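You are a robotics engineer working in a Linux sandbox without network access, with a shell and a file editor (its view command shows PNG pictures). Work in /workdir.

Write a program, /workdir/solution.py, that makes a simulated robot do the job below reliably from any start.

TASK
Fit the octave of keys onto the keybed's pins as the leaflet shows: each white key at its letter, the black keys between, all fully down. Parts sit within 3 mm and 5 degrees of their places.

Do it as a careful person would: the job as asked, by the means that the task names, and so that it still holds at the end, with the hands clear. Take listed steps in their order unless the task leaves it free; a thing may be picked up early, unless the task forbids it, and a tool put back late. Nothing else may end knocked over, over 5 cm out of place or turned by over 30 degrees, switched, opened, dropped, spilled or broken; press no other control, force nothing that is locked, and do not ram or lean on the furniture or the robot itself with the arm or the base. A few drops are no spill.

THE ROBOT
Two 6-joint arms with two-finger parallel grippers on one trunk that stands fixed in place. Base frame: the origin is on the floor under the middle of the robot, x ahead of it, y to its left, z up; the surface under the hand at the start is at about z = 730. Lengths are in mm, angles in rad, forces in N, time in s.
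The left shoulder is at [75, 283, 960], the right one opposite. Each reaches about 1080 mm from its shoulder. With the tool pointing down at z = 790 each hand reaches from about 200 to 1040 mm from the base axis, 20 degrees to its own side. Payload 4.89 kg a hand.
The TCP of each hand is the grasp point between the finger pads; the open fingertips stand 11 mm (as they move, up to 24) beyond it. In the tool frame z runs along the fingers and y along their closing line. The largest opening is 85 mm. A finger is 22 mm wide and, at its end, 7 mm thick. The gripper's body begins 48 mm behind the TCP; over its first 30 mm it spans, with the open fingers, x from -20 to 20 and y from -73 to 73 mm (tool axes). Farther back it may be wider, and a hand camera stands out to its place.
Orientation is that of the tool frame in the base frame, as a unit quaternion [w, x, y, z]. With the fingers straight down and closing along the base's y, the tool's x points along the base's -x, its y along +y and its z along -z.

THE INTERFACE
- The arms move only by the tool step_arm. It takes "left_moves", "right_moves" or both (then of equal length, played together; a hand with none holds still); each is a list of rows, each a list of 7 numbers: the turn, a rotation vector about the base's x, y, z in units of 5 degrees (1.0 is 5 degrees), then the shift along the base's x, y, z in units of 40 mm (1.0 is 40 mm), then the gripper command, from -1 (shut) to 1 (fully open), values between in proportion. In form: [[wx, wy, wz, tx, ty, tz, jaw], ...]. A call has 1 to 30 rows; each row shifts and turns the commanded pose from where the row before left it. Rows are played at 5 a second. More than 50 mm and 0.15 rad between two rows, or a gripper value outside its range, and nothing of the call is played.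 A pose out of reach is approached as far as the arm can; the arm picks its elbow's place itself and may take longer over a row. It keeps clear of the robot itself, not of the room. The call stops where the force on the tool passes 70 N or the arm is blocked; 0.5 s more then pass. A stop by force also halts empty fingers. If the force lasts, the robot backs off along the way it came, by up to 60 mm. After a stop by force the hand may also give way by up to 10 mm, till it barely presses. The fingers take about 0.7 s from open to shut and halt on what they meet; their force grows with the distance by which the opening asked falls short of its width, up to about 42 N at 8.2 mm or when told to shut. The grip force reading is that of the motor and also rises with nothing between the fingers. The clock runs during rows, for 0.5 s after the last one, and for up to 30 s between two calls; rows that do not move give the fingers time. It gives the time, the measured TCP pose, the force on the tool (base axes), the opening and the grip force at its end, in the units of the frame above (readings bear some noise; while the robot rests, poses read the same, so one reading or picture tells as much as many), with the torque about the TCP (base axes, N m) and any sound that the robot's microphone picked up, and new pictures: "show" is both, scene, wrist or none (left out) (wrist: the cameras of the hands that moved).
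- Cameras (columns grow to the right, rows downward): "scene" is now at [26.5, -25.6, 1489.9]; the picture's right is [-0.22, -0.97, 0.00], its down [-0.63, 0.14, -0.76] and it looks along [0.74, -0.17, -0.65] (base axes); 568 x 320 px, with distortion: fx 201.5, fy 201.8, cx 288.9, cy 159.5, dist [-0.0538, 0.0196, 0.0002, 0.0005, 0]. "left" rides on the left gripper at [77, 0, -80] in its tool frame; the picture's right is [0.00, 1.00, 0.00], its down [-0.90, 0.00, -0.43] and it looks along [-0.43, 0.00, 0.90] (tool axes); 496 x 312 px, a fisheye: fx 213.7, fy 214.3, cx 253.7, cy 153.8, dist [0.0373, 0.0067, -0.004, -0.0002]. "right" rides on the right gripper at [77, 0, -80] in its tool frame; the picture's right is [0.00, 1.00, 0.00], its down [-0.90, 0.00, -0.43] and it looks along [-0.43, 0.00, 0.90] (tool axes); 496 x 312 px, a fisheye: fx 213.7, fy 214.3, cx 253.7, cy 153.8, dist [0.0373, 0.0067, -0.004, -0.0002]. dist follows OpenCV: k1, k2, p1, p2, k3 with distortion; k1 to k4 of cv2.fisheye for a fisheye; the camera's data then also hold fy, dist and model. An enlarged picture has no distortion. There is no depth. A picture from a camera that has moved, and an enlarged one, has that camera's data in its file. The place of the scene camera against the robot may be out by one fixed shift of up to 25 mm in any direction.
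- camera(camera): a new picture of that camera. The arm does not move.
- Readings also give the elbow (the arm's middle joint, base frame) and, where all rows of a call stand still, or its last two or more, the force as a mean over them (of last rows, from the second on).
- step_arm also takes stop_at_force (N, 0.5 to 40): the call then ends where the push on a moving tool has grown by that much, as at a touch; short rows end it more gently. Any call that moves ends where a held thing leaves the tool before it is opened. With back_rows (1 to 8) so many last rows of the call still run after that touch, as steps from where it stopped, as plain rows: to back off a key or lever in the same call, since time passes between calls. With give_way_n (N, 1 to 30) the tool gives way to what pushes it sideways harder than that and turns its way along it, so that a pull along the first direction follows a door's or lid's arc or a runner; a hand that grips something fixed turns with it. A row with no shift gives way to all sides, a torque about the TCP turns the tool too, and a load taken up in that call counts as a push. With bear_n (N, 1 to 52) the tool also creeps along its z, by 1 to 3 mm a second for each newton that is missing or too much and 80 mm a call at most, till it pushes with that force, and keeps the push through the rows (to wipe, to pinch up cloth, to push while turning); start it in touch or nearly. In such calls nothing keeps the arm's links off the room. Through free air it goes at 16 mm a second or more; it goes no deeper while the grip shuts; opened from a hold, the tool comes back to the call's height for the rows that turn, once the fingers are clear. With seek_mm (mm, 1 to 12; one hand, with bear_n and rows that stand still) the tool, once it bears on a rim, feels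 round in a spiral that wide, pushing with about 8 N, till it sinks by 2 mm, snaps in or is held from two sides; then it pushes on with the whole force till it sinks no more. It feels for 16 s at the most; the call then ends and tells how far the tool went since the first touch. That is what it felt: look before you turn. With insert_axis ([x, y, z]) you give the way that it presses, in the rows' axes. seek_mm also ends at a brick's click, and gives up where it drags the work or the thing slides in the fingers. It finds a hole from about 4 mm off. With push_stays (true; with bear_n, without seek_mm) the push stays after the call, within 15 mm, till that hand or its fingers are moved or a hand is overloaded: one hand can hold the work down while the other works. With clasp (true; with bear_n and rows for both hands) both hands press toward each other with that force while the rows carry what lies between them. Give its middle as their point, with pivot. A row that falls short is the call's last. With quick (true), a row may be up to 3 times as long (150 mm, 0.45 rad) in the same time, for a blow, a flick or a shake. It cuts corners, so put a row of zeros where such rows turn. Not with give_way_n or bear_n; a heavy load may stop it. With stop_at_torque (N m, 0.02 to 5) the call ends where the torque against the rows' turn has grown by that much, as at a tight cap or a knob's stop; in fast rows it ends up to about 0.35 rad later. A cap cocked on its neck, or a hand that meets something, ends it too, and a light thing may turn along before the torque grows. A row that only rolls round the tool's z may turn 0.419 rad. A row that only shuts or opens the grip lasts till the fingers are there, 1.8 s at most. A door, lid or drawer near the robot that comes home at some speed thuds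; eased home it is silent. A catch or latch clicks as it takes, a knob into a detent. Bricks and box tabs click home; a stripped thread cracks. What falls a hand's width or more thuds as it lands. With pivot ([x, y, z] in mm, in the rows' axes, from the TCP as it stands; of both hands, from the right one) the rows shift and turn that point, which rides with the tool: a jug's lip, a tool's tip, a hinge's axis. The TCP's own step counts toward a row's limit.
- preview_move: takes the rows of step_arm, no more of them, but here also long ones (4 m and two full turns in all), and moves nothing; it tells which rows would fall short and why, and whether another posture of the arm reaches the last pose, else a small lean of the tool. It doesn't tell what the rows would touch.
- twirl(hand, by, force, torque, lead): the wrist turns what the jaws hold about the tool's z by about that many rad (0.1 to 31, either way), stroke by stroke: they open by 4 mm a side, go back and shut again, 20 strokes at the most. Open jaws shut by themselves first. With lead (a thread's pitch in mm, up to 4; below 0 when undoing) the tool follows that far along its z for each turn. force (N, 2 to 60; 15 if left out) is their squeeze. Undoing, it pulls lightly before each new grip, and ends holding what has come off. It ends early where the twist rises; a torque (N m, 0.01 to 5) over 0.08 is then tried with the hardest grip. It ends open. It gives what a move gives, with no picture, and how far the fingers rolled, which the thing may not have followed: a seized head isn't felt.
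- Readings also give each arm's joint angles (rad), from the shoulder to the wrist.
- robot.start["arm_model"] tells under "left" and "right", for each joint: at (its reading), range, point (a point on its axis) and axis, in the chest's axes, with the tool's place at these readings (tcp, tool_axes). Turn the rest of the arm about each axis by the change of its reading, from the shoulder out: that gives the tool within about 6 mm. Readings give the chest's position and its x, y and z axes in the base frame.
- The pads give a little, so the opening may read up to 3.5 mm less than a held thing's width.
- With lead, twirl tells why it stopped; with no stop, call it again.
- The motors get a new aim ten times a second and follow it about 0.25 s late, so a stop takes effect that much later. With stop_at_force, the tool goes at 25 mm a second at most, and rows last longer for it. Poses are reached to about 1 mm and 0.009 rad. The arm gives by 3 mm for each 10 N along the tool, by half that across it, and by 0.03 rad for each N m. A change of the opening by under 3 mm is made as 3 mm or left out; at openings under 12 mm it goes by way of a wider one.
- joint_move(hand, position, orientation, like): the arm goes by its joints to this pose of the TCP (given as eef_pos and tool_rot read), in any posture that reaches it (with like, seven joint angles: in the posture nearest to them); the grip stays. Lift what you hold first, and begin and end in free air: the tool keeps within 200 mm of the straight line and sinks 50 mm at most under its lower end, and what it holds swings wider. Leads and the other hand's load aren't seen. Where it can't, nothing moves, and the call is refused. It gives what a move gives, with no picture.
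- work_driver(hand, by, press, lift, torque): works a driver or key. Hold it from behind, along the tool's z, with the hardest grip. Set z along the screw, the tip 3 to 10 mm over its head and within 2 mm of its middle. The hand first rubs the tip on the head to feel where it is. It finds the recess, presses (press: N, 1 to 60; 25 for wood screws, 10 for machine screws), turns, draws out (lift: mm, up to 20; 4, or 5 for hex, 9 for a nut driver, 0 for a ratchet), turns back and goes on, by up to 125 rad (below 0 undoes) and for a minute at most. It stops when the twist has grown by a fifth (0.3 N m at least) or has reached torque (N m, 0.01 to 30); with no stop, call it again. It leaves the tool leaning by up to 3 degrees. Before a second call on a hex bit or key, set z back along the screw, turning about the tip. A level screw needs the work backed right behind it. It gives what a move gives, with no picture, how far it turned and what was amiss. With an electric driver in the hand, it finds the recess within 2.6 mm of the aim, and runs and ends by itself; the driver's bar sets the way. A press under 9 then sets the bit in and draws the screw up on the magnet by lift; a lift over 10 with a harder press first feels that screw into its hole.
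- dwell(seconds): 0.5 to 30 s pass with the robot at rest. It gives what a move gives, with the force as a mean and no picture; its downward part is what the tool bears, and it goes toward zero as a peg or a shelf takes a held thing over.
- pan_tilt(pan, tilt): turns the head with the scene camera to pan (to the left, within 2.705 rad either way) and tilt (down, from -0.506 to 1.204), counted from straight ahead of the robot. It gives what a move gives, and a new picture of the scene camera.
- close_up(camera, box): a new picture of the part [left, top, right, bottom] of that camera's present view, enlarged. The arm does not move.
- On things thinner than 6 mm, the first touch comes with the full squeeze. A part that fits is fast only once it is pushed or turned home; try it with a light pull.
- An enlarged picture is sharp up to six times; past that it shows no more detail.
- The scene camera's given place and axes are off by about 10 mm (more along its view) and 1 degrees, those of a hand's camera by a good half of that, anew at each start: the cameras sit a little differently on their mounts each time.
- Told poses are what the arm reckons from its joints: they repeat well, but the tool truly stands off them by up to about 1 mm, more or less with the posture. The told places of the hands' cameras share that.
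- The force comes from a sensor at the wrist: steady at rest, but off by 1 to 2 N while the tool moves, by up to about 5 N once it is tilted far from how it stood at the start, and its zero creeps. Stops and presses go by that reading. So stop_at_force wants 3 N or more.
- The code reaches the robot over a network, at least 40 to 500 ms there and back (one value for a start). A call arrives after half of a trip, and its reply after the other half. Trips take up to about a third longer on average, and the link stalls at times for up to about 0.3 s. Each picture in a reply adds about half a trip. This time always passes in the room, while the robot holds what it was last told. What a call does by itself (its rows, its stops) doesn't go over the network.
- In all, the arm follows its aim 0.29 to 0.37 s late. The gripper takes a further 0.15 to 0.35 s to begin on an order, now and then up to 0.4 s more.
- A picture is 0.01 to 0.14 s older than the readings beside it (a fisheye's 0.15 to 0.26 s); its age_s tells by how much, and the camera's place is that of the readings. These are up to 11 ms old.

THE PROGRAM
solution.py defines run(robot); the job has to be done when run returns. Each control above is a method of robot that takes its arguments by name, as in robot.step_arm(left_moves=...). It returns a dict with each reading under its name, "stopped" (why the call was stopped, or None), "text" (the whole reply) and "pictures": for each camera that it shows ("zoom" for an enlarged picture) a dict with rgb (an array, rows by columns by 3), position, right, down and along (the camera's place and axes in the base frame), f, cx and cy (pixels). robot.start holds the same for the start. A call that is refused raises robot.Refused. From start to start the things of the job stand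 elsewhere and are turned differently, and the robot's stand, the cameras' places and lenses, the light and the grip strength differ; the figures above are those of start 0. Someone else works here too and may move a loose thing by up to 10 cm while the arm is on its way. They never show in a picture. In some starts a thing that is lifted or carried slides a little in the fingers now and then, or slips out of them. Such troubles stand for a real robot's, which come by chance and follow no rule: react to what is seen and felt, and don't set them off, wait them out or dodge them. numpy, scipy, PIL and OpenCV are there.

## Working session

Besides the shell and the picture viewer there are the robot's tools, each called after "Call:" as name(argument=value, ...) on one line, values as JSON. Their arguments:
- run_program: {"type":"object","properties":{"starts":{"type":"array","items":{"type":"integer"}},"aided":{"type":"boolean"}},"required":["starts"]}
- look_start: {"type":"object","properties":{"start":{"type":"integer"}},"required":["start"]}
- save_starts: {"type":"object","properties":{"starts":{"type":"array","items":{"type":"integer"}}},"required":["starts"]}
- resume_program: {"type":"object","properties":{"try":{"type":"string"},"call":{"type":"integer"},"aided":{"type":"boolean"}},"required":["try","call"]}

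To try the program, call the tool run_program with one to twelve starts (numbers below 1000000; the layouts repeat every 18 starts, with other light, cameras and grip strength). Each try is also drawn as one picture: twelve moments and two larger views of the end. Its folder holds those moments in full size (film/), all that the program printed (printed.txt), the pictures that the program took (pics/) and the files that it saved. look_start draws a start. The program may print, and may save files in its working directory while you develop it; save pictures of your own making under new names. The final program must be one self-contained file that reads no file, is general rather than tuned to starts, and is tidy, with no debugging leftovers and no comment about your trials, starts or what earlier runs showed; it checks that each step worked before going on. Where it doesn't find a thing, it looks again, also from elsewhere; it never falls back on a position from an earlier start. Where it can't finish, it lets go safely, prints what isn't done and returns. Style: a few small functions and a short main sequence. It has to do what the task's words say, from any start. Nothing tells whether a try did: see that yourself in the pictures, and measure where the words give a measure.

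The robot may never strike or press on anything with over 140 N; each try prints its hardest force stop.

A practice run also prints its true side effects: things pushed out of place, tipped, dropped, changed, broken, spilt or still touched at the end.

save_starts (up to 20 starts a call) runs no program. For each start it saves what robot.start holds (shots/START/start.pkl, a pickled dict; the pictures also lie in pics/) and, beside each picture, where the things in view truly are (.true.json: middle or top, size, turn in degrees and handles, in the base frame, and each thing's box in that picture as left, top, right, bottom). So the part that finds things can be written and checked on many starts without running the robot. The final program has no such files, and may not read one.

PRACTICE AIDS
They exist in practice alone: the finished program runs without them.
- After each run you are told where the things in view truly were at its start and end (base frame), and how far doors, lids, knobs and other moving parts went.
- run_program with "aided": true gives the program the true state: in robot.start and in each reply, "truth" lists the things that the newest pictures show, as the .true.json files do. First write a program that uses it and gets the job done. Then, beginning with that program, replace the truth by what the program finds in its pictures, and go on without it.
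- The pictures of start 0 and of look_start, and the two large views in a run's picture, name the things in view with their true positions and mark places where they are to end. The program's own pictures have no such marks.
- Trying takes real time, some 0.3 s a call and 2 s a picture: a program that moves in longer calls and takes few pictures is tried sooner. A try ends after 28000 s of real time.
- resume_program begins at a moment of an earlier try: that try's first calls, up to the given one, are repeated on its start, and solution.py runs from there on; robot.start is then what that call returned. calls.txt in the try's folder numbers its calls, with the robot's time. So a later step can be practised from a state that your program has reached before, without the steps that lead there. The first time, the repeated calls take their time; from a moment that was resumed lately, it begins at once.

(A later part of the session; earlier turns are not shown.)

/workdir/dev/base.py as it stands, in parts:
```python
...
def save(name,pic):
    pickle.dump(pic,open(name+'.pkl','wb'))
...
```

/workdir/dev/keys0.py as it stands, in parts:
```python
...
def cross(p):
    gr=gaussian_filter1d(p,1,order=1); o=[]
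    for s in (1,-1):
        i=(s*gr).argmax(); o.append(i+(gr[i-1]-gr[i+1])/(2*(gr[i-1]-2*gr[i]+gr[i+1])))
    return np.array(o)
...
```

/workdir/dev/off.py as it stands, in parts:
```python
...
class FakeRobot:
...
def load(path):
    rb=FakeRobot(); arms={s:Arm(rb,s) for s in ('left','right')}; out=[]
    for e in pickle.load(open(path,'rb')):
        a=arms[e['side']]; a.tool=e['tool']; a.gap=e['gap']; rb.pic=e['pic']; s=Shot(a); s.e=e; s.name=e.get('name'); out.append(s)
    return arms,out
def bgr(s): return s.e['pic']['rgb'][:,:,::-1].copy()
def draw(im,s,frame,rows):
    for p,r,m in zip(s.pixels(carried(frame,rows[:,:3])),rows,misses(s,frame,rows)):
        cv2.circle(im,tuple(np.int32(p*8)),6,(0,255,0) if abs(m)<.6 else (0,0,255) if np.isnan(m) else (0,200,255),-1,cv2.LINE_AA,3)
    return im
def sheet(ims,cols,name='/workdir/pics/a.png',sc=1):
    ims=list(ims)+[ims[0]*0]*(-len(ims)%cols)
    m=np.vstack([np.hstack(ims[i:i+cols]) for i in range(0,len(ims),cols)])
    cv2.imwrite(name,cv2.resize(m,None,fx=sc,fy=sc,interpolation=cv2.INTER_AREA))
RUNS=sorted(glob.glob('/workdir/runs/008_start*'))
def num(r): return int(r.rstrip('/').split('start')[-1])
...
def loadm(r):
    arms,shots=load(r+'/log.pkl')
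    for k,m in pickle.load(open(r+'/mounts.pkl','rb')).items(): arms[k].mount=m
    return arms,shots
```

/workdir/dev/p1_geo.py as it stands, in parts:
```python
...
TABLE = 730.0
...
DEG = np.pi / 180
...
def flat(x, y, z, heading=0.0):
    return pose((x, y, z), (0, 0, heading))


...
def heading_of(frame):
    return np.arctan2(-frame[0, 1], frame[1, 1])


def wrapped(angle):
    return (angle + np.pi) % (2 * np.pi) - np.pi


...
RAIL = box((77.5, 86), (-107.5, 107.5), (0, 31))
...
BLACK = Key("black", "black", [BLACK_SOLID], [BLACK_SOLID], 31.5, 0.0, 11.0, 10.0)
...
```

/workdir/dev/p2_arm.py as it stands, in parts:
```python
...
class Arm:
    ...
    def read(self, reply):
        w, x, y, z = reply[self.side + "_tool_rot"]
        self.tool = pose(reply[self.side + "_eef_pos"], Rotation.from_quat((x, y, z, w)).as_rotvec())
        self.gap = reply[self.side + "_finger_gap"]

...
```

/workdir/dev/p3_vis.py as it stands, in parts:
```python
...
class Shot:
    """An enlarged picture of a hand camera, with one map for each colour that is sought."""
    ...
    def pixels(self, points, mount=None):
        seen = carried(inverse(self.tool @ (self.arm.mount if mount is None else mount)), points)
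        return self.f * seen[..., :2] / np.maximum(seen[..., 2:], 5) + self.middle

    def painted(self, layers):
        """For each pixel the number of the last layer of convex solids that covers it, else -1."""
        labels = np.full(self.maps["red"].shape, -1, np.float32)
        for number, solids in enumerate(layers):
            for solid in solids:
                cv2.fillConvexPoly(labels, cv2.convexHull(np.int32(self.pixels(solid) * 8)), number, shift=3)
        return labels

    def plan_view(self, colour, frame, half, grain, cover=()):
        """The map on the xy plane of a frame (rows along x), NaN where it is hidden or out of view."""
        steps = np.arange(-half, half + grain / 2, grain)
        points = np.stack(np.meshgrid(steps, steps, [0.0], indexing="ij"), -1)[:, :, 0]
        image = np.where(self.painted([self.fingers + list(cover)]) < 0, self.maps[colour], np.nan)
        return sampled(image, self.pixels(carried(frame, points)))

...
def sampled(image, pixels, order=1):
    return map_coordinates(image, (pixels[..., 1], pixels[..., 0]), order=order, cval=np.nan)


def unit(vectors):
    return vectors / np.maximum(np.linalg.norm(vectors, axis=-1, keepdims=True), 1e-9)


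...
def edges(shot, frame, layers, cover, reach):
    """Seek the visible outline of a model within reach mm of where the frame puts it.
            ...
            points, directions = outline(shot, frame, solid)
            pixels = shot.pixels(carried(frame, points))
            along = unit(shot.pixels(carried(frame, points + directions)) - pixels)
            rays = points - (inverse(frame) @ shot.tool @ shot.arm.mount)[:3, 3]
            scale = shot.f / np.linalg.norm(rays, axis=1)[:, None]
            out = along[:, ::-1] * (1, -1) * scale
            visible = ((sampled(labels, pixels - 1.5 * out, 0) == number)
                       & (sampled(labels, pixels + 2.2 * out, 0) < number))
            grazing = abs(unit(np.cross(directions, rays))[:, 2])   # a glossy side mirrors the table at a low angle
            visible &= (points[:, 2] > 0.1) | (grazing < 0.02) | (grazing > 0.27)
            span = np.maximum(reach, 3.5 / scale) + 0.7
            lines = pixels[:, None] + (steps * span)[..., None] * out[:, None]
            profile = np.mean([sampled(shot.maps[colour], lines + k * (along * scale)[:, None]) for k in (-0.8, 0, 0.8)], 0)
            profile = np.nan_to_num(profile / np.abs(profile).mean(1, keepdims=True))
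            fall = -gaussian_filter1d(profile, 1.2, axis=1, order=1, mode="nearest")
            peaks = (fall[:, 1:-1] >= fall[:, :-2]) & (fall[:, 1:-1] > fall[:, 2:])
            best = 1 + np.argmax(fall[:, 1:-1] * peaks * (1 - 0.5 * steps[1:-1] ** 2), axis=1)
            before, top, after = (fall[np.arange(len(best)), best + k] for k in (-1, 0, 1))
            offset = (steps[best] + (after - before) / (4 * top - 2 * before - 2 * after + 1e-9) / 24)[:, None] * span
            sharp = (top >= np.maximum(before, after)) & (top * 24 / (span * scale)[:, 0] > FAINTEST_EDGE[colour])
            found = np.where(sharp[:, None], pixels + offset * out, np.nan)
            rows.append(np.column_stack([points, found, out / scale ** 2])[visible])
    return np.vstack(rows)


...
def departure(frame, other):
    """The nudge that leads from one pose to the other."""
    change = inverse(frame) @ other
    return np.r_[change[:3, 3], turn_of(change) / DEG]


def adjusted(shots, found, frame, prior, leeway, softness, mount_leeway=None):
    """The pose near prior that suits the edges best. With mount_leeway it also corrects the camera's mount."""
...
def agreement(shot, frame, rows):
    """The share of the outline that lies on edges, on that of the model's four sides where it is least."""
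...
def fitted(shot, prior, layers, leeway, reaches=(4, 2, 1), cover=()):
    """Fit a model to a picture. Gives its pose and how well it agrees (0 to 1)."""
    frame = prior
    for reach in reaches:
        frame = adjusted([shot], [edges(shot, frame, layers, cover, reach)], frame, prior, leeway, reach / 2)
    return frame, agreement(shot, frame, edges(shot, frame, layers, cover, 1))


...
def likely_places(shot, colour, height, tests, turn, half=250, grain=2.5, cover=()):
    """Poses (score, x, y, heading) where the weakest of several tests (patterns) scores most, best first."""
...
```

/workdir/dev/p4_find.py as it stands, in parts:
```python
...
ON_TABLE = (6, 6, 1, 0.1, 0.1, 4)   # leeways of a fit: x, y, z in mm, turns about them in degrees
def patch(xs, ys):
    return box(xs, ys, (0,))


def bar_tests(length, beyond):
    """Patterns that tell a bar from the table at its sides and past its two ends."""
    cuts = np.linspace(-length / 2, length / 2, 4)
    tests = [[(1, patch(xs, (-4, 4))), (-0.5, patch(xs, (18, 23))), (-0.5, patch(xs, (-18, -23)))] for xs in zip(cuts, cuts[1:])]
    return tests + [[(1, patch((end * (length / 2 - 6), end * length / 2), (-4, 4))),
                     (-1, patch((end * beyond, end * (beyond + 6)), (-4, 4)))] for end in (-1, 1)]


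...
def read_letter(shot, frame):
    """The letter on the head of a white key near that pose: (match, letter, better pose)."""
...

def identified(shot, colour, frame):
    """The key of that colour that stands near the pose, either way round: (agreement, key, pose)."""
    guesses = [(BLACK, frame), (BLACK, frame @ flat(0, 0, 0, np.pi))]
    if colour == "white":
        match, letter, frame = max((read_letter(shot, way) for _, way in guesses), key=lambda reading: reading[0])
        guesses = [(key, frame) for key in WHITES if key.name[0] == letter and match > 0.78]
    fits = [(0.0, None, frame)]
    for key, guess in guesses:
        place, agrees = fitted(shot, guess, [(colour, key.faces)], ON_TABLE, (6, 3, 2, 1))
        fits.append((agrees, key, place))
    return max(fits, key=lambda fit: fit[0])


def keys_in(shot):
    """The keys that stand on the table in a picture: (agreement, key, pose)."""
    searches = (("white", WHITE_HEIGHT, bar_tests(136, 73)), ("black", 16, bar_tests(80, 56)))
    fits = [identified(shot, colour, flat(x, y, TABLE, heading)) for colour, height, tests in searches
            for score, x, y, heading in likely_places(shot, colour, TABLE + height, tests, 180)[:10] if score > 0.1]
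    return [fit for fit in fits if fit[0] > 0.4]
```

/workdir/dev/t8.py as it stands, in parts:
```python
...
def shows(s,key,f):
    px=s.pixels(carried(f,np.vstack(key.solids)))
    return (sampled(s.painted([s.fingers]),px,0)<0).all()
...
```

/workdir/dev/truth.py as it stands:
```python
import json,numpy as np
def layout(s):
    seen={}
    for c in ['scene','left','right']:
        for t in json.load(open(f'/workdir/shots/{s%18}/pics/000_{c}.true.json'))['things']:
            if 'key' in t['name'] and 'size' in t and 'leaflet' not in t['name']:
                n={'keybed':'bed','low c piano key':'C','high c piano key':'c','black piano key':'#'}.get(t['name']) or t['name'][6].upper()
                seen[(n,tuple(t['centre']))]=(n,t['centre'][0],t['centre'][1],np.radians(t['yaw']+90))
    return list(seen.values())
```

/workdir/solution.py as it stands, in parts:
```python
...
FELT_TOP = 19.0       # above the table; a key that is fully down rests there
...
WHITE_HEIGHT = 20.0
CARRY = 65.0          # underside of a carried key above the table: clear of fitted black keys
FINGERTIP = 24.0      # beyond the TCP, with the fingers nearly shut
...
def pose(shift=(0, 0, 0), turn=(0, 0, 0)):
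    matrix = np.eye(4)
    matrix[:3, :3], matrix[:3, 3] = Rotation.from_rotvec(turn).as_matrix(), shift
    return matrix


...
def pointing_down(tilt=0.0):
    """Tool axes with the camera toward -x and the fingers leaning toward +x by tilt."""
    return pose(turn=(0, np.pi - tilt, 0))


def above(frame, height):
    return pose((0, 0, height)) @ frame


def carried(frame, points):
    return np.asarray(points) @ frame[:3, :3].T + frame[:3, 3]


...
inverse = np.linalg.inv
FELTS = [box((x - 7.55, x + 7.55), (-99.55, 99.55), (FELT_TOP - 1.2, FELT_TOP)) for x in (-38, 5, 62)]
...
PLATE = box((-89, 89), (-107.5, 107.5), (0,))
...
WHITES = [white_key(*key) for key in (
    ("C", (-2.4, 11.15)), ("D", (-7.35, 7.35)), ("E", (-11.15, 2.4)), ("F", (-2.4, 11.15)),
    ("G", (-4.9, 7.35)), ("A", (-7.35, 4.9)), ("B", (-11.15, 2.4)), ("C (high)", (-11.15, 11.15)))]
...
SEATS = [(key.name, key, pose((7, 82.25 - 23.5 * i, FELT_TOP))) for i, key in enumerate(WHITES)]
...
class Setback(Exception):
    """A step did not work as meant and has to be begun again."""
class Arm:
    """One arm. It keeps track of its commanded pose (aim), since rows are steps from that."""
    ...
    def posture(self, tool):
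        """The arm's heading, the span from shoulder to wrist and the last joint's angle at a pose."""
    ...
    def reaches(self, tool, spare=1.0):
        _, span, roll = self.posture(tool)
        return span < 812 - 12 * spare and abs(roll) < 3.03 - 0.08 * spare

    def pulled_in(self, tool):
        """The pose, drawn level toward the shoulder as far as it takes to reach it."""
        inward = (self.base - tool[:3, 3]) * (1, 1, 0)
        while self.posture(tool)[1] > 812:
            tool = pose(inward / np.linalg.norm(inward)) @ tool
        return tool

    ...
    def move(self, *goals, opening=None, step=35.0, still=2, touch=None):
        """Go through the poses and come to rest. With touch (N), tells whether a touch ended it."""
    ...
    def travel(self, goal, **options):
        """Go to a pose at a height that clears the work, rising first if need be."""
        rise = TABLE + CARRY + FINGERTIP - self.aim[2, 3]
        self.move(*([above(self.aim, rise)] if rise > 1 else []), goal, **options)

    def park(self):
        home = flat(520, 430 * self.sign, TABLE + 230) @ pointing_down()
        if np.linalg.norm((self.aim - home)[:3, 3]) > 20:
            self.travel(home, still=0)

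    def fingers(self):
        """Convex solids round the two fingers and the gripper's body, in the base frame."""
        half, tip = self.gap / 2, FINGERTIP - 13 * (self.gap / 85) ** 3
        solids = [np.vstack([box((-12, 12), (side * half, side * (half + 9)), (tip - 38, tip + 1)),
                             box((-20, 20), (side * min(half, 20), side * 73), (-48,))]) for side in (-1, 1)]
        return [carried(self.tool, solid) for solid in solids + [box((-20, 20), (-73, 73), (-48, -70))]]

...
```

View /workdir/pics/a.png

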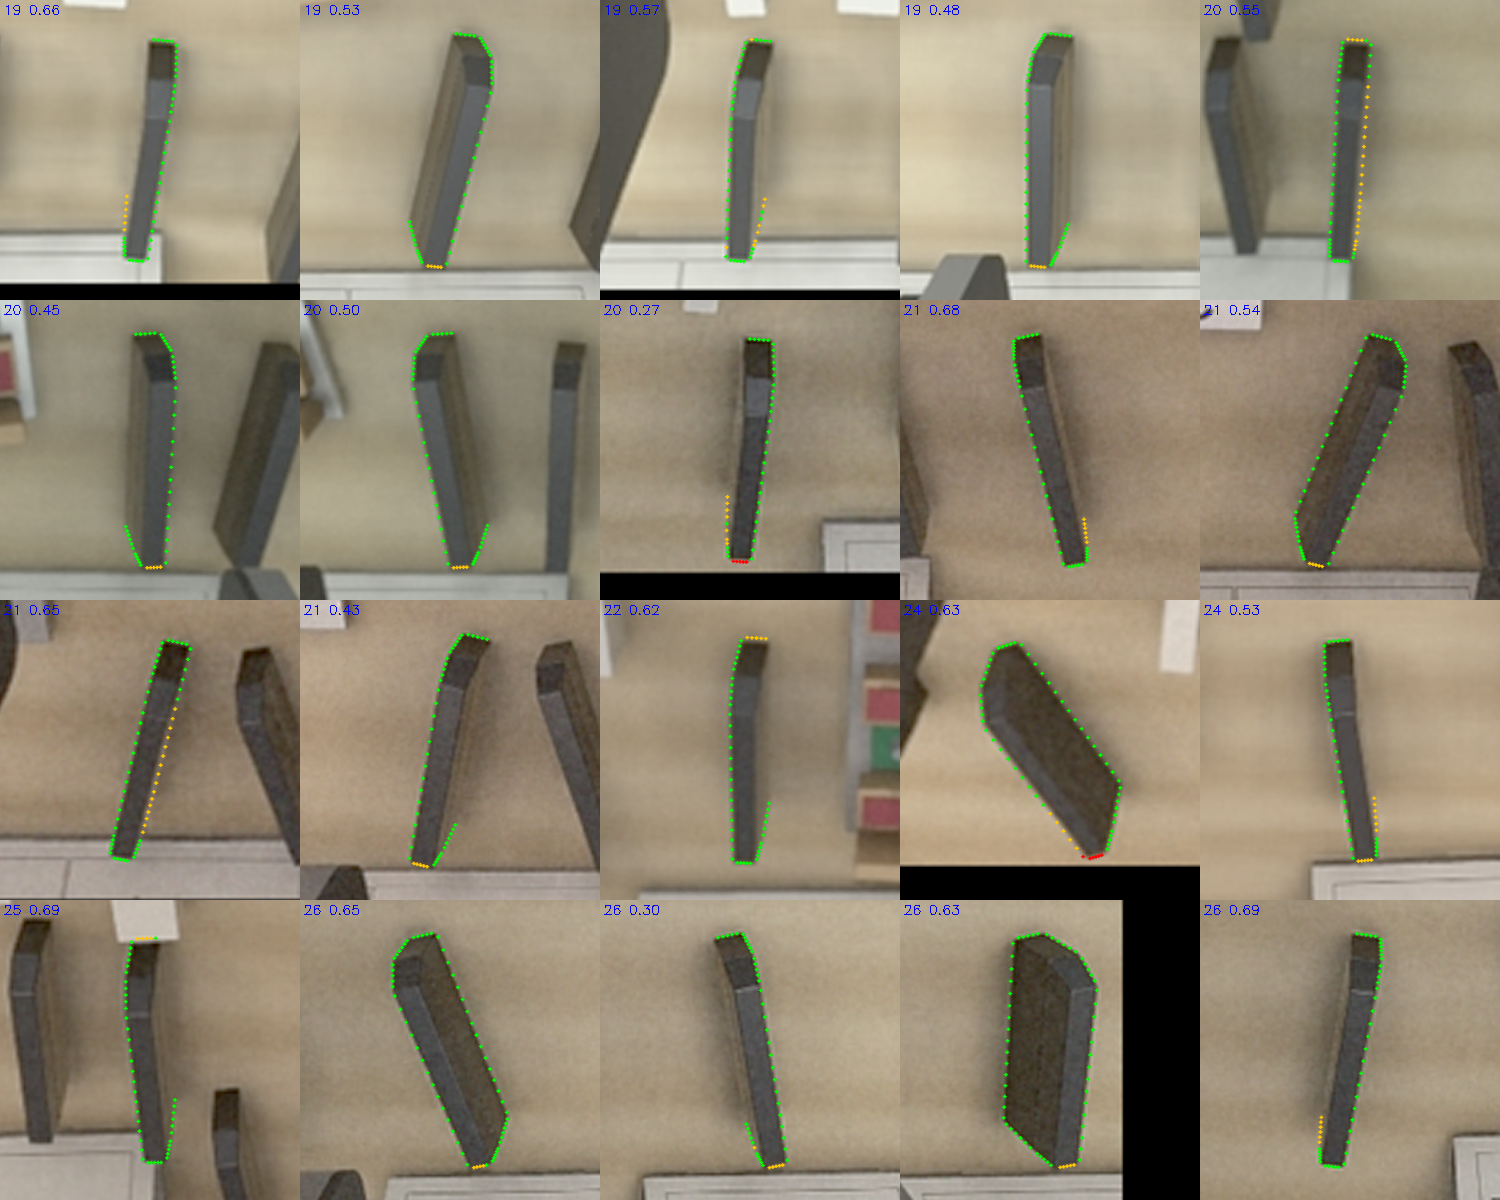

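```bash
cd /workdir; python3 - <<'EOF'
s=open('dev/p3_vis.py').read()
s=s.replace('''            grazing = abs(unit(np.cross(directions, rays))[:, 2])   # a glossy side mirrors the table at a low angle
            visible &= (points[:, 2] > 0.1) | (grazing < 0.02) | (grazing > 0.27)
''','''            if colour == "black":   # its glossy walls mirror the table when seen at a low angle
                wall = abs(points - solid.mean(0)) > np.ptp(solid, axis=0) / 2 - 1.5
                facing = (-np.sign(points - solid.mean(0)) * unit(rays) * wall)[:, :2].max(1)
                visible &= (facing < 0.02) | (facing > 0.27)
''')
s=s.replace("best = 1 + np.argmax(fall[:, 1:-1] * peaks * (1 - 0.5 * steps[1:-1] ** 2), axis=1)","best = 1 + np.argmax(fall[:, 1:-1] * peaks / (1 + (steps[1:-1] * span / reach) ** 2), axis=1)")
s=s.replace("wall = abs(points - solid.mean(0)) > np.ptp(solid, axis=0) / 2 - 1.5","wall = abs(points) > solid.max(0) - 1.2").replace("-np.sign(points - solid.mean(0))","-np.sign(points)")
open('dev/p3_vis.py','w').write(s)
EOF
cat > dev/t9.py <<'EOF'
exec(open('/workdir/dev/off.py').read())
res=[]
for r in RUNS[int(sys.argv[1])::2]:
    arms,shots=loadm(r); L=layout(num(r)); bed=[l for l in L if l[0]=='bed'][0]; L=[l for l in L if l[0]=='#']
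    for s in shots:
        if s.name!='survey': continue
        for score,x,y,h in likely_places(s,'black',TABLE+16,bar_tests(80,56),180)[:10]:
            if score<.1 or np.hypot(x-bed[1],y-bed[2])<110: continue
            F=[fitted(s,flat(x,y,TABLE,h+t),[('black',BLACK.faces)],ON_TABLE,(6,3,2,1)) for t in (0,np.pi)]
            F.sort(key=lambda f:-f[1]); f=F[0][0]
            d=[np.hypot(l[1]-f[0,3],l[2]-f[1,3]) for l in L]; i=int(np.argmin(d)); dh=wrapped(heading_of(f)-L[i][3])/DEG
            res.append((num(r),i,score,F[0][1],F[1][1],d[i],dh,x,y))
np.save('/tmp/r%s.npy'%sys.argv[1],res)
EOF
export OMP_NUM_THREADS=1; (python3 -W ignore dev/t9.py 0 & python3 -W ignore dev/t9.py 1; wait); python3 - <<'EOF'
import numpy as np
np.set_printoptions(precision=2,suppress=True,linewidth=200)
R=np.vstack([np.load('/tmp/r0.npy'),np.load('/tmp/r1.npy')])
ok=(R[:,5]<6)&(abs(R[:,6])<8)
print(ok.sum(),(~ok).sum()); W=R[~ok]; print(W[np.argsort(-W[:,3])][:10])
sure=ok&(R[:,3]>.85)&(R[:,3]-R[:,4]>.25)
print(sure.sum(),len({(a,b) for a,b in R[sure,:2]}),len({(a,b) for a,b in R[ok,:2]}))
print(np.percentile(R[ok,2],[0,5,25,50]),np.percentile(R[R[:,5]>30,2],[50,75,95,100]))
EOF
```

```text
181 881
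[[  22.      0.      0.78    0.97    0.97    1.91 -179.72  934.17  374.73]
 [  31.      3.      0.32    0.96    0.74  113.39   -0.26  767.   -139.69]
 [  29.      0.      0.84    0.96    0.96    1.49  179.45  970.44  350.28]
 [  35.      4.      0.36    0.96    0.96  230.3   -23.11  722.33 -184.12]
 [  34.      2.      0.58    0.96    0.96    6.33  179.64  855.75  227.43]
 [  34.      2.      0.42    0.95    0.88  167.8   166.14  693.51  288.14]
 [  20.      4.      0.36    0.92    0.79  127.2  -169.01  861.79 -291.1 ]
 [  26.      4.      1.02    0.85    0.62    0.86  179.9   936.87 -184.88]
 [  20.      4.      0.8     0.84    0.72    1.19  179.78  931.51 -183.69]
 [  26.      2.      0.43    0.84    0.69  109.85 -128.87  831.    233.52]]
126 57 60
[0.34 0.6  0.77 0.89] [0.41 0.52 0.75 1.3 ]
```

```bash
cd /workdir; python3 - <<'EOF'
s=open('dev/p3_vis.py').read()
s=s.replace('''    def plan_view(''','''    def shows(self, points):
        return bool((sampled(self.painted([self.fingers]), self.pixels(points), 0) < 0).all())

    def plan_view(''')
open('dev/p3_vis.py','w').write(s)
s=open('dev/p4_find.py').read()
s=s[:s.index('def identified')]+'''def identified(shot, colour, frame):
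    """The key of that colour that stands near the pose, either way round.

    Gives the key, its pose, how well it agrees and by how much that beats the next best reading.
    """
    guesses = [(BLACK, frame), (BLACK, frame @ flat(0, 0, 0, np.pi))]
    if colour == "white":
        match, letter, frame = max((read_letter(shot, way) for _, way in guesses), key=lambda reading: reading[0])
        guesses = [(key, frame) for key in WHITES if key.name[0] == letter and match > 0.78]
    fits = [(key, *fitted(shot, guess, [(colour, key.faces)], ON_TABLE, (6, 3, 2, 1))) for key, guess in guesses]
    best, second = sorted(fits + [(None, frame, 0.0)] * 2, key=lambda fit: -fit[2])[:2]
    return (*best, best[2] - second[2])


def keys_in(shot):
    """The keys that seem to stand on the table in a picture: (key, pose, whether that is beyond doubt)."""
    for colour, height, least, tests in (("white", WHITE_HEIGHT, 0.1, bar_tests(136, 73)), ("black", 16, 0.4, bar_tests(80, 56))):
        for score, x, y, heading in likely_places(shot, colour, TABLE + height, tests, 180)[:10]:
            if score > least:
                key, place, agrees, lead = identified(shot, colour, flat(x, y, TABLE, heading))
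                if agrees > 0.55:
                    yield key, place, agrees > 0.8 and lead > 0.25 and shot.shows(carried(place, np.vstack(key.faces)))


def felt_tests():
    """Patterns that tell the three felts from what lies between them and past their ends."""
    across = [[(1, patch((felt - 7, felt + 7), (-95, 95))), (-1, patch((gap - 6, gap + 6), (-95, 95)))]
              for felt, gap in ((-38, -17), (-38, -62), (5, -17), (5, 34), (62, 34))]
    return across + [[(weight, patch((felt - 6, felt + 6), (end * y, end * (y + 12))))
                      for felt in (-38, 5) for weight, y in ((0.5, 84), (-0.5, 104))] for end in (-1, 1)]


def keybed_layers(seats):
    """The keybed with these seats filled, for edges()."""
    layers = [("red", FELTS), (None, [RAIL])]
    for colour in ("white", "black"):
        keys = [(key, seat) for _, key, seat in seats if key.colour == colour]
        layers += [(None, [carried(seat, solid) for key, seat in keys for solid in key.solids]),
                   (colour, [carried(seat, face) for key, seat in keys for face in key.faces])]
    return layers


def keybed_in(shot):
    """The pose of the bare keybed in a picture, or None. The camera's mount need not be known well."""
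    for _, x, y, heading in likely_places(shot, "red", TABLE + FELT_TOP, felt_tests(), 360, grain=3.5)[:2]:
        bed, agrees = fitted(shot, flat(x, y, TABLE, heading), keybed_layers([]), (15, 15, 30, 2, 2, 5), (7, 5, 3, 2, 1))
        if agrees > 0.6:
            return bed
    return None
'''
open('dev/p4_find.py','w').write(s)
EOF
cat > dev/p5_job.py <<'EOF'


# ---------------------------------------------------------------- the bench

def apart(a, b):
    return np.linalg.norm((a - b)[:2, 3])


class Bench:
    """Both arms and what is known of the keybed, the loose keys and the filled seats."""

    def __init__(self, robot):
        self.arms = [Arm(robot, side) for side in ("left", "right")]
        self.bed, self.loose, self.filled = None, [], []

    def take(self, arm):
        """Get the other arm out of this one's way."""
        for other in self.arms:
            if other is not arm:
                other.park()
        return arm

    def look(self, x, y, distance=290, heading=0.0, tilt=10, arm=None):
        arm = self.take(arm or min(self.arms, key=lambda arm: abs(arm.base[1] - y)))
        target = np.array([x, y, TABLE + FELT_TOP])
        tool = flat(*target, heading) @ pointing_down(tilt * DEG)
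        tool = pose(target - carried(tool @ arm.mount, (0, -0.15 * distance, distance))) @ tool
        arm.travel(arm.pulled_in(tool), opening=85)
        return Shot(arm)

    def forget(self, place):
        self.loose = [(key, at) for key, at in self.loose if apart(at, place) > 10]

    def note(self, key, place):
        self.forget(place)
        self.loose = [(other, at) for other, at in self.loose if other is not key or key is BLACK] + [(key, place)]

    def on_keybed(self, place):
        return bool((abs(carried(inverse(self.bed), place[:3, 3])) < PLATE.max(0))[:2].all())

    def lacks(self, seats):
        known = [key for key, _ in self.loose]
        return any(known.count(key) < sum(seat[1] is key for seat in seats) for _, key, _ in seats)


def find_keybed(bench):
    for x, y in product((800, 600), (100, -200, 400)):
        bench.bed = keybed_in(bench.look(x, y, distance=380))
        if bench.bed is not None:
            return
    raise Setback("the keybed is not to be seen")


def calibrate(bench, arm):
    """Measure the camera's mount and the keybed's pose from four views of the felts."""
    x, y = bench.bed[:2, 3]
    heading = np.arctan2(y - arm.base[1], x - arm.base[0]) / 2
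    shots = [bench.look(x, y, distance, heading + turn * DEG, tilt, arm)
             for distance, turn, tilt in ((220, -75, 0), (290, 0, 0), (220, 75, 0), (210, 0, 20))]
    beds = [keybed_in(shot) for shot in shots]
    if any(bed is None for bed in beds):
        raise Setback("lost sight of the keybed")
    bed = prior = flat(*beds[-1][:2, 3], TABLE, heading_of(beds[-1]))
    found = [edges(shot, own, keybed_layers([]), (), 1) for shot, own in zip(shots, beds)]
    for softness in (30, 3, 1):
        bed = adjusted(shots, found, bed, prior, (30, 30, 0.3, 0.1, 0.1, 10), softness, (10, 10, 15, 1, 1, 1))
    if min(agreement(shot, bed, rows) for shot, rows in zip(shots, found)) < 0.5:
        raise Setback("the views of the keybed disagree")
    bench.bed = bed


def search(bench, seats, spots):
    """Look at the spots until the keys for these seats are known; a doubtful key gets a closer look."""
    doubts = []
    for x, y in spots:
        if not bench.lacks(seats):
            break
        for key, place, sure in keys_in(bench.look(x, y)):
            if not bench.on_keybed(place):
                bench.note(key, place) if sure else doubts.append(place)
    for heading in (25 * DEG, -25 * DEG):
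        while_doubt = list(doubts)
        for place in while_doubt:
            if bench.lacks(seats) and all(apart(place, at) > 15 for _, at in bench.loose):
                for key, at, sure in keys_in(bench.look(*place[:2, 3], distance=220, heading=heading, tilt=20)):
                    if sure and not bench.on_keybed(at):
                        bench.note(key, at)


def survey(bench, seats):
    middle = bench.bed[1, 3]
    for spots in ([(x, middle + side * y) for side in (-1, 1) for y, x in ((190, 730), (190, 890), (330, 890), (330, 730))],
                  [(x, middle + y) for y in (480, 240, 0, -240, -480) for x in (580, 740, 900)]):
        search(bench, seats, spots)


# ---------------------------------------------------------------- handling keys

BACK_OF_BENCH = 1030.0   # the leaflet stands beyond this x


def hold_for(key, flip, tilt, depth):
    """The tool's pose in the key's frame, with the lowest corner of the fingertips depth under its top."""
    tool = flat(0, 0, 0, flip) @ pointing_down(tilt)
    return pose((0, key.grip_y, key.height - depth + 11 * abs(np.sin(tilt)))) @ tool @ pose((0, 0, -FINGERTIP))


def best_grip(bench, key, start, goal):
    """The handiest (cost, arm, flip, tilt) that carries the key from one pose to the other, or None."""
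    options = []
    for arm, flip, tilt in product(bench.arms, (0, np.pi), np.arange(-25, 26, 5) * DEG):
        grip = hold_for(key, flip, tilt, key.grip_depth)
        tools = [above(place @ grip, height) for place in (start, goal) for height in (0, TABLE + CARRY - place[2, 3])]
        farthest = max((tool @ arm.mount)[0, 3] for tool in tools)
        if farthest < BACK_OF_BENCH and all(arm.reaches(tool) for tool in tools):
            stretch = max(arm.posture(tool)[1] for tool in tools)
            options.append((abs(tilt) / DEG + stretch / 20 + max(farthest - 900, 0) / 5 + 3 * (flip > 0), arm, flip, tilt))
    return min(options, key=lambda option: option[0], default=None)


def pick(bench, arm, key, place, flip, tilt):
    """Look at the key from close by, grip it and lift it. Gives the tool's pose in its frame."""
    grip = hold_for(key, flip, tilt, key.grip_depth)
    bench.take(arm).travel(above(place @ grip, CARRY), opening=key.grip_width + 10)
    bench.forget(place)
    shot = Shot(arm)
    seen, agrees = fitted(shot, place, [(key.colour, key.faces)], ON_TABLE, (5, 3, 2, 1))
    trace("hover", shot, key=key.name, prior=place, seen=seen, agrees=agrees)
    if agrees < 0.6:
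        raise Setback("the key is not where it was")
    place = flat(*seen[:2, 3], TABLE, heading_of(seen))
    arm.move(above(place @ grip, key.grip_depth + 15), still=0)
    if arm.move(place @ grip, touch=8):
        raise Setback("the fingers met something")
    arm.move(opening=0, still=7)
    trace("grasp", gap=arm.gap, width=key.grip_width, off=departure(place @ grip, arm.tool))
    if abs(arm.gap - key.grip_width) > 2.5:
        raise Setback("the grip missed the key")
    arm.move(above(arm.aim, CARRY), still=0)
    return grip


def insert(bench, arm, key, seat, grip):
    """Lower the held key onto its pins, as far as the fingers fit between its neighbours."""
    aim = seat @ pose((-0.5, -0.3 if key.colour == "white" else 0, 0))
    depth = key.grip_depth + 1 if key.colour == "white" else 2
    for _ in range(3):
        arm.travel(above(bench.bed @ aim @ grip, CARRY - FELT_TOP))
        shot = Shot(arm)
        held, agrees = fitted(shot, arm.tool @ inverse(grip), [(key.colour, key.faces)], (5, 1, 2, 0.3, 2, 0.7), (5, 3, 2, 1))
        bed, sure = fitted(shot, bench.bed, keybed_layers(bench.filled), (3, 3, 0.7, 0.1, 0.1, 1), cover=[carried(held, s) for s in key.solids])
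        trace("seat", shot, key=key.name, prior=arm.tool @ inverse(grip), seen=held, agrees=agrees, bed0=bench.bed, bed=bed, sure=sure, filled=len(bench.filled))
        grip = inverse(held) @ arm.tool
        arm.move(above(bed @ aim @ grip, WHITE_HEIGHT + 4))
        trace("ready", off=departure(above(bed @ aim, WHITE_HEIGHT + 4), arm.tool @ inverse(grip)))
        touched = arm.move(above(bed @ aim @ grip, depth), touch=7)
        trace("down", touched=touched, off=departure(above(bed @ aim, depth), arm.tool @ inverse(grip)))
        if not touched:
            return bed
        arm.move(above(arm.aim, 20), still=0)
    raise Setback("the key would not go onto its pins")


def let_go(arm, key):
    arm.move(opening=key.grip_width + 8, still=6)
    arm.move(above(arm.aim, 25), still=0)


def press(arm, key, seated, flip, tilt):
    """Press the key down with the shut fingers. Gives how far it stands proud."""
    on_top = seated @ hold_for(key, flip, tilt, 0)
    arm.move(above(on_top, 18), opening=0, still=6)
    arm.move(above(on_top, -5), touch=10)
    proud = (arm.tool - on_top)[2, 3]
    arm.move(above(arm.aim, 25), still=0)
    return proud


def stage(bench, key, place, goal):
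    """Move the key to a free spot from which one grip takes it to its seat."""
    routes = []
    for x, y, turn in product((560, 620), (-100, 0, 100), range(0, 360, 30)):
        spot = flat(x, bench.bed[1, 3] + y, TABLE, turn * DEG)
        if apart(spot, bench.bed) > 220 and all(apart(spot, at) > 150 for _, at in bench.loose if at is not place):
            legs = best_grip(bench, key, place, spot), best_grip(bench, key, spot, goal)
            if all(legs):
                routes.append((legs[0][0] + legs[1][0], spot, legs[0][1:]))
    if not routes:
        raise Setback("no grip reaches both the key and its seat")
    _, spot, (arm, flip, tilt) = min(routes, key=lambda route: route[0])
    grip = pick(bench, arm, key, place, flip, tilt)
    arm.travel(above(spot @ grip, CARRY), above(spot @ grip, 10), still=0) if False else arm.travel(above(spot @ grip, CARRY), still=0)
    arm.move(above(spot @ grip, -1), touch=4)
    let_go(arm, key)
    bench.note(key, spot)
    return spot


def fill(bench, seat):
    _, key, where = seat
    survey(bench, [seat])
    places = [at for known, at in bench.loose if known is key]
    if not places:
        raise Setback("the key is not to be seen")
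    goal = bench.bed @ where
    place = min(places, key=lambda at: (best_grip(bench, key, at, goal) or [np.inf])[0])
    if not best_grip(bench, key, place, goal):
        place = stage(bench, key, place, goal)
    _, arm, flip, tilt = best_grip(bench, key, place, goal)
    trace("plan", seat=seat[0], arm=arm.side, flip=flip, tilt=tilt / DEG)
    bed = insert(bench, arm, key, where, pick(bench, arm, key, place, flip, tilt))
    let_go(arm, key)
    proud = press(arm, key, bed @ where, flip, tilt)
    trace("press", proud=proud)
    if abs(proud) > 2:
        raise Setback("the key is not fully down")
    bench.filled.append(seat)


def run(robot):
    bench = Bench(robot)
    find_keybed(bench)
    for arm in bench.arms:
        calibrate(bench, arm)
    survey(bench, SEATS)
    trace("survey", n=len(bench.loose))
    for seat in SEATS:
        for _ in range(2):
            try:
                fill(bench, seat)
                break
            except Setback as why:
                print(f"{seat[0]}: {why}")
                trace("setback", Shot(max(bench.arms, key=lambda arm: arm.tool[0, 3])), why=str(why))
                if "not where" not in str(why):
                    return
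    trace("end", bench.look(*bench.bed[:2, 3], distance=220), bed=bench.bed)
    for arm in bench.arms:
        arm.park()
EOF
cat > dev/debug_tail.py <<'EOF'


import pickle
LOG=[]; _shot=Shot.__init__; _run=run
class _Spy:
    def __init__(s,r): s._r=r; s.start=r.start; s.Refused=r.Refused; s.clock=0
    def close_up(s,**k):
        out=s._r.close_up(**k); s.pic=out['pictures']['zoom']; return out
    def step_arm(s,**k):
        out=s._r.step_arm(**k); s.clock=out.get('clock',0); s.last=out
        if out['stopped'] and 'stop_at_force' not in k: print('   STOPPED',out['stopped'])
        if out.get('sound') or out.get('sounds'): print('   SOUND',out.get('sound'),out.get('sounds'))
        return out
    def __getattr__(s,n): return getattr(s._r,n)
def _init(self,arm,*a,**k):
    _shot(self,arm,*a,**k); self.e=dict(name='look',side=arm.side,tool=arm.tool.copy(),gap=arm.gap,pic=arm.robot.pic,mount=arm.mount.copy(),clock=arm.robot.clock); LOG.append(self.e); self.i=len(LOG)-1
Shot.__init__=_init
def _fmt(v):
    if isinstance(v,(float,np.floating)): return '%.2f'%v
    if isinstance(v,np.ndarray): return '['+' '.join('%.1f'%x for x in v.ravel())+']'
    return str(v)
def trace(name,shot=None,**k):
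    if shot is not None: shot.e.update(k,name=name)
    k=dict(k)
    if 'prior' in k: k['seen']=departure(k.pop('prior'),k['seen'])
    if 'bed0' in k: k['bed']=departure(k.pop('bed0'),k['bed'])
    open('trace.txt','a').write('%4.0f %s%s %s\n'%(SPY.clock,name,'' if shot is None else '#%d'%shot.i,' '.join('%s=%s'%(a,_fmt(b)) for a,b in k.items())))
def run(robot):
    global SPY
    SPY=_Spy(robot)
    try: _run(SPY)
    finally: pickle.dump(LOG,open('log.pkl','wb'))
EOF
cat > dev/build.sh <<'EOF'
#!/bin/bash
# build.sh [debug]
cd /workdir
if [ "$1" = debug ]; then cat dev/p[0-9]_*.py dev/debug_tail.py > solution.py
else cat dev/p[0-9]_*.py | grep -v '^ *trace(' > solution.py; fi
python3 -m py_compile solution.py && rm -rf __pycache__; wc -l solution.py
EOF
chmod +x dev/build.sh; dev/build.sh debug
```

```text
744 solution.py
```

Call:
run_program(starts=[0])

```text
start 0: the program ran to its end; ended at 319 s after 174 calls; force stops 0; side effects: kb white8 is still touched; picture: runs/009_start0/film.png
truly, at the start (base frame, mm): keybed middle [807.0, 118.0, 746.0], turned -106.0 degrees; low c piano key middle [722.0, -82.0, 740.0], turned -88.0 degrees; white d piano key middle [780.0, 382.0, 740.0], turned -90.0 degrees; white e piano key middle [783.0, 280.0, 740.0], turned -87.0 degrees; white f piano key middle [806.0, -196.0, 740.0], turned -86.0 degrees; white g piano key middle [826.0, 434.0, 740.0], turned -98.0 degrees; white a piano key middle [800.0, -138.0, 740.0], turned -97.0 degrees; white b piano key middle [763.0, -36.0, 740.0], turned -90.0 degrees; high c piano key middle [770.0, 330.0, 740.0], turned -84.0 degrees; black piano key middle [914.0, 359.0, 746.0], turned -84.0 degrees; black piano key middle [926.0, 320.0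, 746.0], turned -92.0 degrees; black piano key middle [923.0, 270.0, 746.0], turned -87.0 degrees; black piano key middle [916.0, -44.0, 746.0], turned -91.0 degrees; black piano key middle [907.0, -87.0, 746.0], turned -82.0 degrees; green jack plug middle [654.0, -340.0, 737.0], turned -90.0 degrees; green jack plug middle [654.0, -380.0, 737.0], turned -90.0 degrees
truly, at the end (base frame, mm): keybed middle [807.0, 118.0, 746.0], turned -106.0 degrees; low c piano key middle [836.0, 196.0, 759.0], turned -106.0 degrees; white d piano key middle [830.0, 173.0, 759.0], turned -106.0 degrees; white e piano key middle [824.0, 150.0, 759.0], turned -106.0 degrees; white f piano key middle [818.0, 127.0, 759.0], turned -106.0 degrees; white g piano key middle [811.0, 105.0, 759.0], turned -106.0 degrees; white a piano key middle [805.0, 82.0, 759.0], turned -106.0 degrees; white b piano key middle [799.0, 60.0, 759.0], turned -106.0 degrees; high c piano key middle [791.0, 39.0, 800.0], turned -107.0 degrees; black piano key middle [914.0, 359.0, 746.0], turned -84.0 degrees; black piano key middle [926.0, 320.0, 746.0], turned -92.0 degrees; black piano key middle [923.0, 270.0, 746.0], turned -87.0 degrees; black piano key middle [916.0, -44.0, 746.0], turned -91.0 degrees; black piano key middle [907.0, -87.0, 746.0], turned -82.0 degrees; red patchbay lead middle [524.0, -440.0, 733.0]; green patchbay lead middle [532.0, -360.0, 733.0]
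C (high): the key would not go onto its pins
```

```bash
cd /workdir; cat runs/009_start0/trace.txt; ls runs/009_start0 | head
```

```text
  80 survey n=13
  80 plan seat=C arm=left flip=0 tilt=0.00
  86 hover#15 key=C seen=[-0.4 -0.2 0.7 0.0 -0.0 -0.5] agrees=0.96
  92 grasp gap=13.60 width=13.55 off=[-0.5 -0.2 -0.2 -0.0 0.3 0.1]
  96 seat#16 key=C seen=[1.7 0.0 -0.3 -0.0 -0.1 -0.1] agrees=0.90 bed=[0.2 0.6 0.4 0.0 -0.0 -0.5] sure=0.93 filled=0
  98 ready off=[-0.2 -0.2 -0.1 -0.2 -0.1 0.3]
 100 down touched=False off=[0.3 -0.1 -0.4 -0.2 -0.1 0.3]
 108 press proud=-0.44
 108 plan seat=D arm=left flip=0 tilt=0.00
 110 hover#17 key=D seen=[0.6 0.3 -0.7 -0.0 0.0 -0.0] agrees=0.99
 117 grasp gap=14.70 width=14.70 off=[0.5 0.1 -0.2 0.0 -0.2 0.3]
 120 seat#18 key=D seen=[0.6 0.1 -0.4 -0.0 0.3 -0.4] agrees=0.94 bed=[0.5 0.3 0.4 -0.0 0.0 -0.4] sure=0.52 filled=1
 122 ready off=[0.2 -0.3 0.1 0.1 0.0 0.2]
 124 down touched=False off=[0.3 -0.0 0.3 0.1 0.0 0.2]
 133 press proud=-0.47
 133 plan seat=E arm=left flip=0 tilt=0.00
 136 hover#19 key=E seen=[0.8 -0.0 -0.4 0.0 0.0 0.1] agrees=0.99
 142 grasp gap=13.60 width=13.55 off=[-0.3 -0.1 -0.2 0.2 -0.1 -0.1]
 145 seat#20 key=E seen=[-0.1 0.1 -0.3 0.0 0.4 -0.2] agrees=0.90 bed=[0.3 0.1 0.5 0.0 0.1 -0.3] sure=0.98 filled=2
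 146 ready off=[-0.2 -0.1 0.0 -0.1 0.1 -0.2]
 148 down touched=False off=[0.2 -0.4 0.2 -0.1 0.1 -0.2]
 157 press proud=-0.33
 157 plan seat=F arm=right flip=0 tilt=15.00
 164 hover#21 key=F seen=[0.9 -1.0 -0.4 -0.0 0.0 0.1] agrees=0.99
 170 grasp gap=13.60 width=13.55 off=[0.1 0.4 -0.1 -0.3 0.0 -0.1]
 175 seat#22 key=F seen=[-0.2 -0.6 0.1 0.0 0.4 -0.1] agrees=0.66 bed=[0.4 0.1 0.2 0.2 0.1 -0.2] sure=0.94 filled=3
 176 ready off=[0.5 -0.3 -0.2 0.0 0.2 -0.0]
 178 down touched=False off=[0.3 -0.2 -0.1 0.0 0.2 -0.0]
 187 press proud=-0.00
 187 plan seat=G arm=left flip=0 tilt=0.00
 195 hover#23 key=G seen=[0.9 -0.5 -1.3 0.0 0.0 0.1] agrees=0.99
 201 grasp gap=12.30 width=12.25 off=[-0.3 -0.4 0.3 -0.1 0.1 -0.1]
 206 seat#24 key=G seen=[-0.6 0.1 0.7 -0.0 0.6 -0.3] agrees=0.92 bed=[0.9 -0.1 0.7 0.1 0.0 -0.5] sure=0.92 filled=4
 208 ready off=[0.1 0.4 -0.2 -0.1 -0.0 -0.2]
 209 down touched=False off=[0.0 0.3 -0.0 -0.1 -0.0 -0.2]
 218 press proud=-0.46
 218 plan seat=A arm=right flip=0 tilt=0.00
 226 hover#25 key=A seen=[0.7 -0.5 -0.8 -0.0 0.0 -0.0] agrees=0.99
 232 grasp gap=12.30 width=12.25 off=[-0.1 -0.0 0.1 0.1 -0.1 0.1]
 236 seat#26 key=A seen=[0.6 -0.6 -0.6 0.0 0.1 0.2] agrees=0.98 bed=[0.3 -0.3 0.6 0.2 -0.0 -0.2] sure=0.97 filled=5
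 237 ready off=[-0.0 -0.4 0.7 -0.1 0.3 -0.1]
 239 down touched=False off=[0.1 -0.2 0.4 -0.1 -0.1 -0.1]
 248 press proud=-0.21
 248 plan seat=B arm=left flip=0 tilt=0.00
 257 hover#27 key=B seen=[1.4 -1.0 -0.1 0.0 0.0 -0.3] agrees=0.99
 263 grasp gap=13.60 width=13.55 off=[0.5 -0.1 -0.4 0.0 0.1 -0.1]
 266 seat#28 key=B seen=[0.2 0.1 -0.0 0.0 0.5 -0.2] agrees=0.88 bed=[-0.5 -0.1 0.4 -0.0 0.0 -0.7] sure=0.54 filled=6
 268 ready off=[-0.4 -0.0 0.0 0.0 0.1 0.0]
 270 down touched=True off=[-0.2 -0.1 4.7 -0.0 0.2 0.0]
 272 seat#29 key=B seen=[-0.2 -0.0 -0.0 0.0 0.4 -0.0] agrees=0.89 bed=[-1.0 -0.2 0.5 -0.0 0.0 -0.6] sure=0.51 filled=6
 274 ready off=[0.3 0.1 0.0 0.1 -0.1 -0.1]
 275 down touched=True off=[-0.1 -0.2 5.1 0.1 -0.1 -0.2]
 278 seat#30 key=B seen=[-0.1 0.0 0.2 0.0 0.1 -0.0] agrees=0.89 bed=[1.2 0.1 0.4 0.0 0.0 -0.7] sure=0.93 filled=6
 280 ready off=[-0.1 -0.3 0.0 0.0 -0.0 0.4]
 281 down touched=False off=[0.1 -0.1 -0.2 0.1 -0.0 -0.0]
 290 press proud=-0.37
 290 plan seat=C (high) arm=left flip=0 tilt=0.00
 293 hover#31 key=C (high) seen=[0.5 -0.2 -0.2 0.0 0.0 -0.1] agrees=0.98
 299 grasp gap=22.40 width=22.30 off=[0.2 0.0 0.3 -0.3 -0.2 0.0]
 304 seat#32 key=C (high) seen=[-1.2 -0.5 3.0 0.0 2.4 0.6] agrees=0.85 bed=[-0.6 0.0 0.3 -0.0 -0.0 -0.8] sure=0.53 filled=7
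 306 ready off=[-0.0 0.6 0.6 0.4 0.3 0.0]
 307 down touched=True off=[0.0 0.5 14.0 0.4 0.1 0.1]
 309 seat#33 key=C (high) seen=[-2.4 -0.1 3.6 0.0 3.7 0.0] agrees=0.87 bed=[1.6 0.3 -0.1 0.0 0.1 -0.6] sure=0.95 filled=7
 311 ready off=[-0.1 -0.2 3.4 -0.3 0.5 -0.1]
 312 down touched=True off=[0.9 -0.3 16.5 -0.2 0.2 -0.1]
 315 seat#34 key=C (high) seen=[-1.5 -0.0 0.3 0.0 4.1 -0.1] agrees=0.95 bed=[-1.4 0.4 0.0 -0.0 0.0 -0.7] sure=0.21 filled=7
 316 ready off=[-0.4 0.5 3.1 0.2 0.3 0.0]
 318 down touched=True off=[-0.1 0.6 16.8 0.3 0.2 0.0]
 319 setback#35 why=the key would not go onto its pins
calls.txt
film
film.png
log.pkl
pics
printed.txt
solution.py
trace.txt
```

```bash
cd /workdir; cat >> dev/off.py <<'EOF'
def loadrun(r):
    rb=FakeRobot(); out=[]
    for e in pickle.load(open(r+'/log.pkl','rb')):
        a=Arm(rb,e['side']); a.tool=e['tool']; a.gap=e['gap']; a.mount=e['mount']; rb.pic=e['pic']; s=Shot(a); s.e=e; s.name=e['name']; out.append(s)
    return out
KEYS={k.name:k for k in WHITES+[BLACK]}
EOF
cat > dev/v1.py <<'EOF'
exec(open('/workdir/dev/off.py').read())
S=loadrun(sys.argv[1]); ims=[]
for i in map(int,sys.argv[2:]):
    s=S[i]; e=s.e; im=bgr(s)
    if 'key' in e:
        k=KEYS[e['key']]; draw(im,s,e['seen'],edges(s,e['seen'],[(k.colour,k.faces)],(),1))
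    if 'filled' in e: draw(im,s,e['bed'],edges(s,e['bed'],keybed_layers(SEATS[:e['filled']]),[carried(e['seen'],x) for x in k.solids],1))
    cv2.putText(im,'%d %s'%(i,e['name']),(3,14),0,.5,(255,255,0),1); ims.append(im)
sheet(ims,3)
EOF
python3 dev/v1.py runs/009_start0 16 18 22 28 32 34
```

```text
(no output)
```

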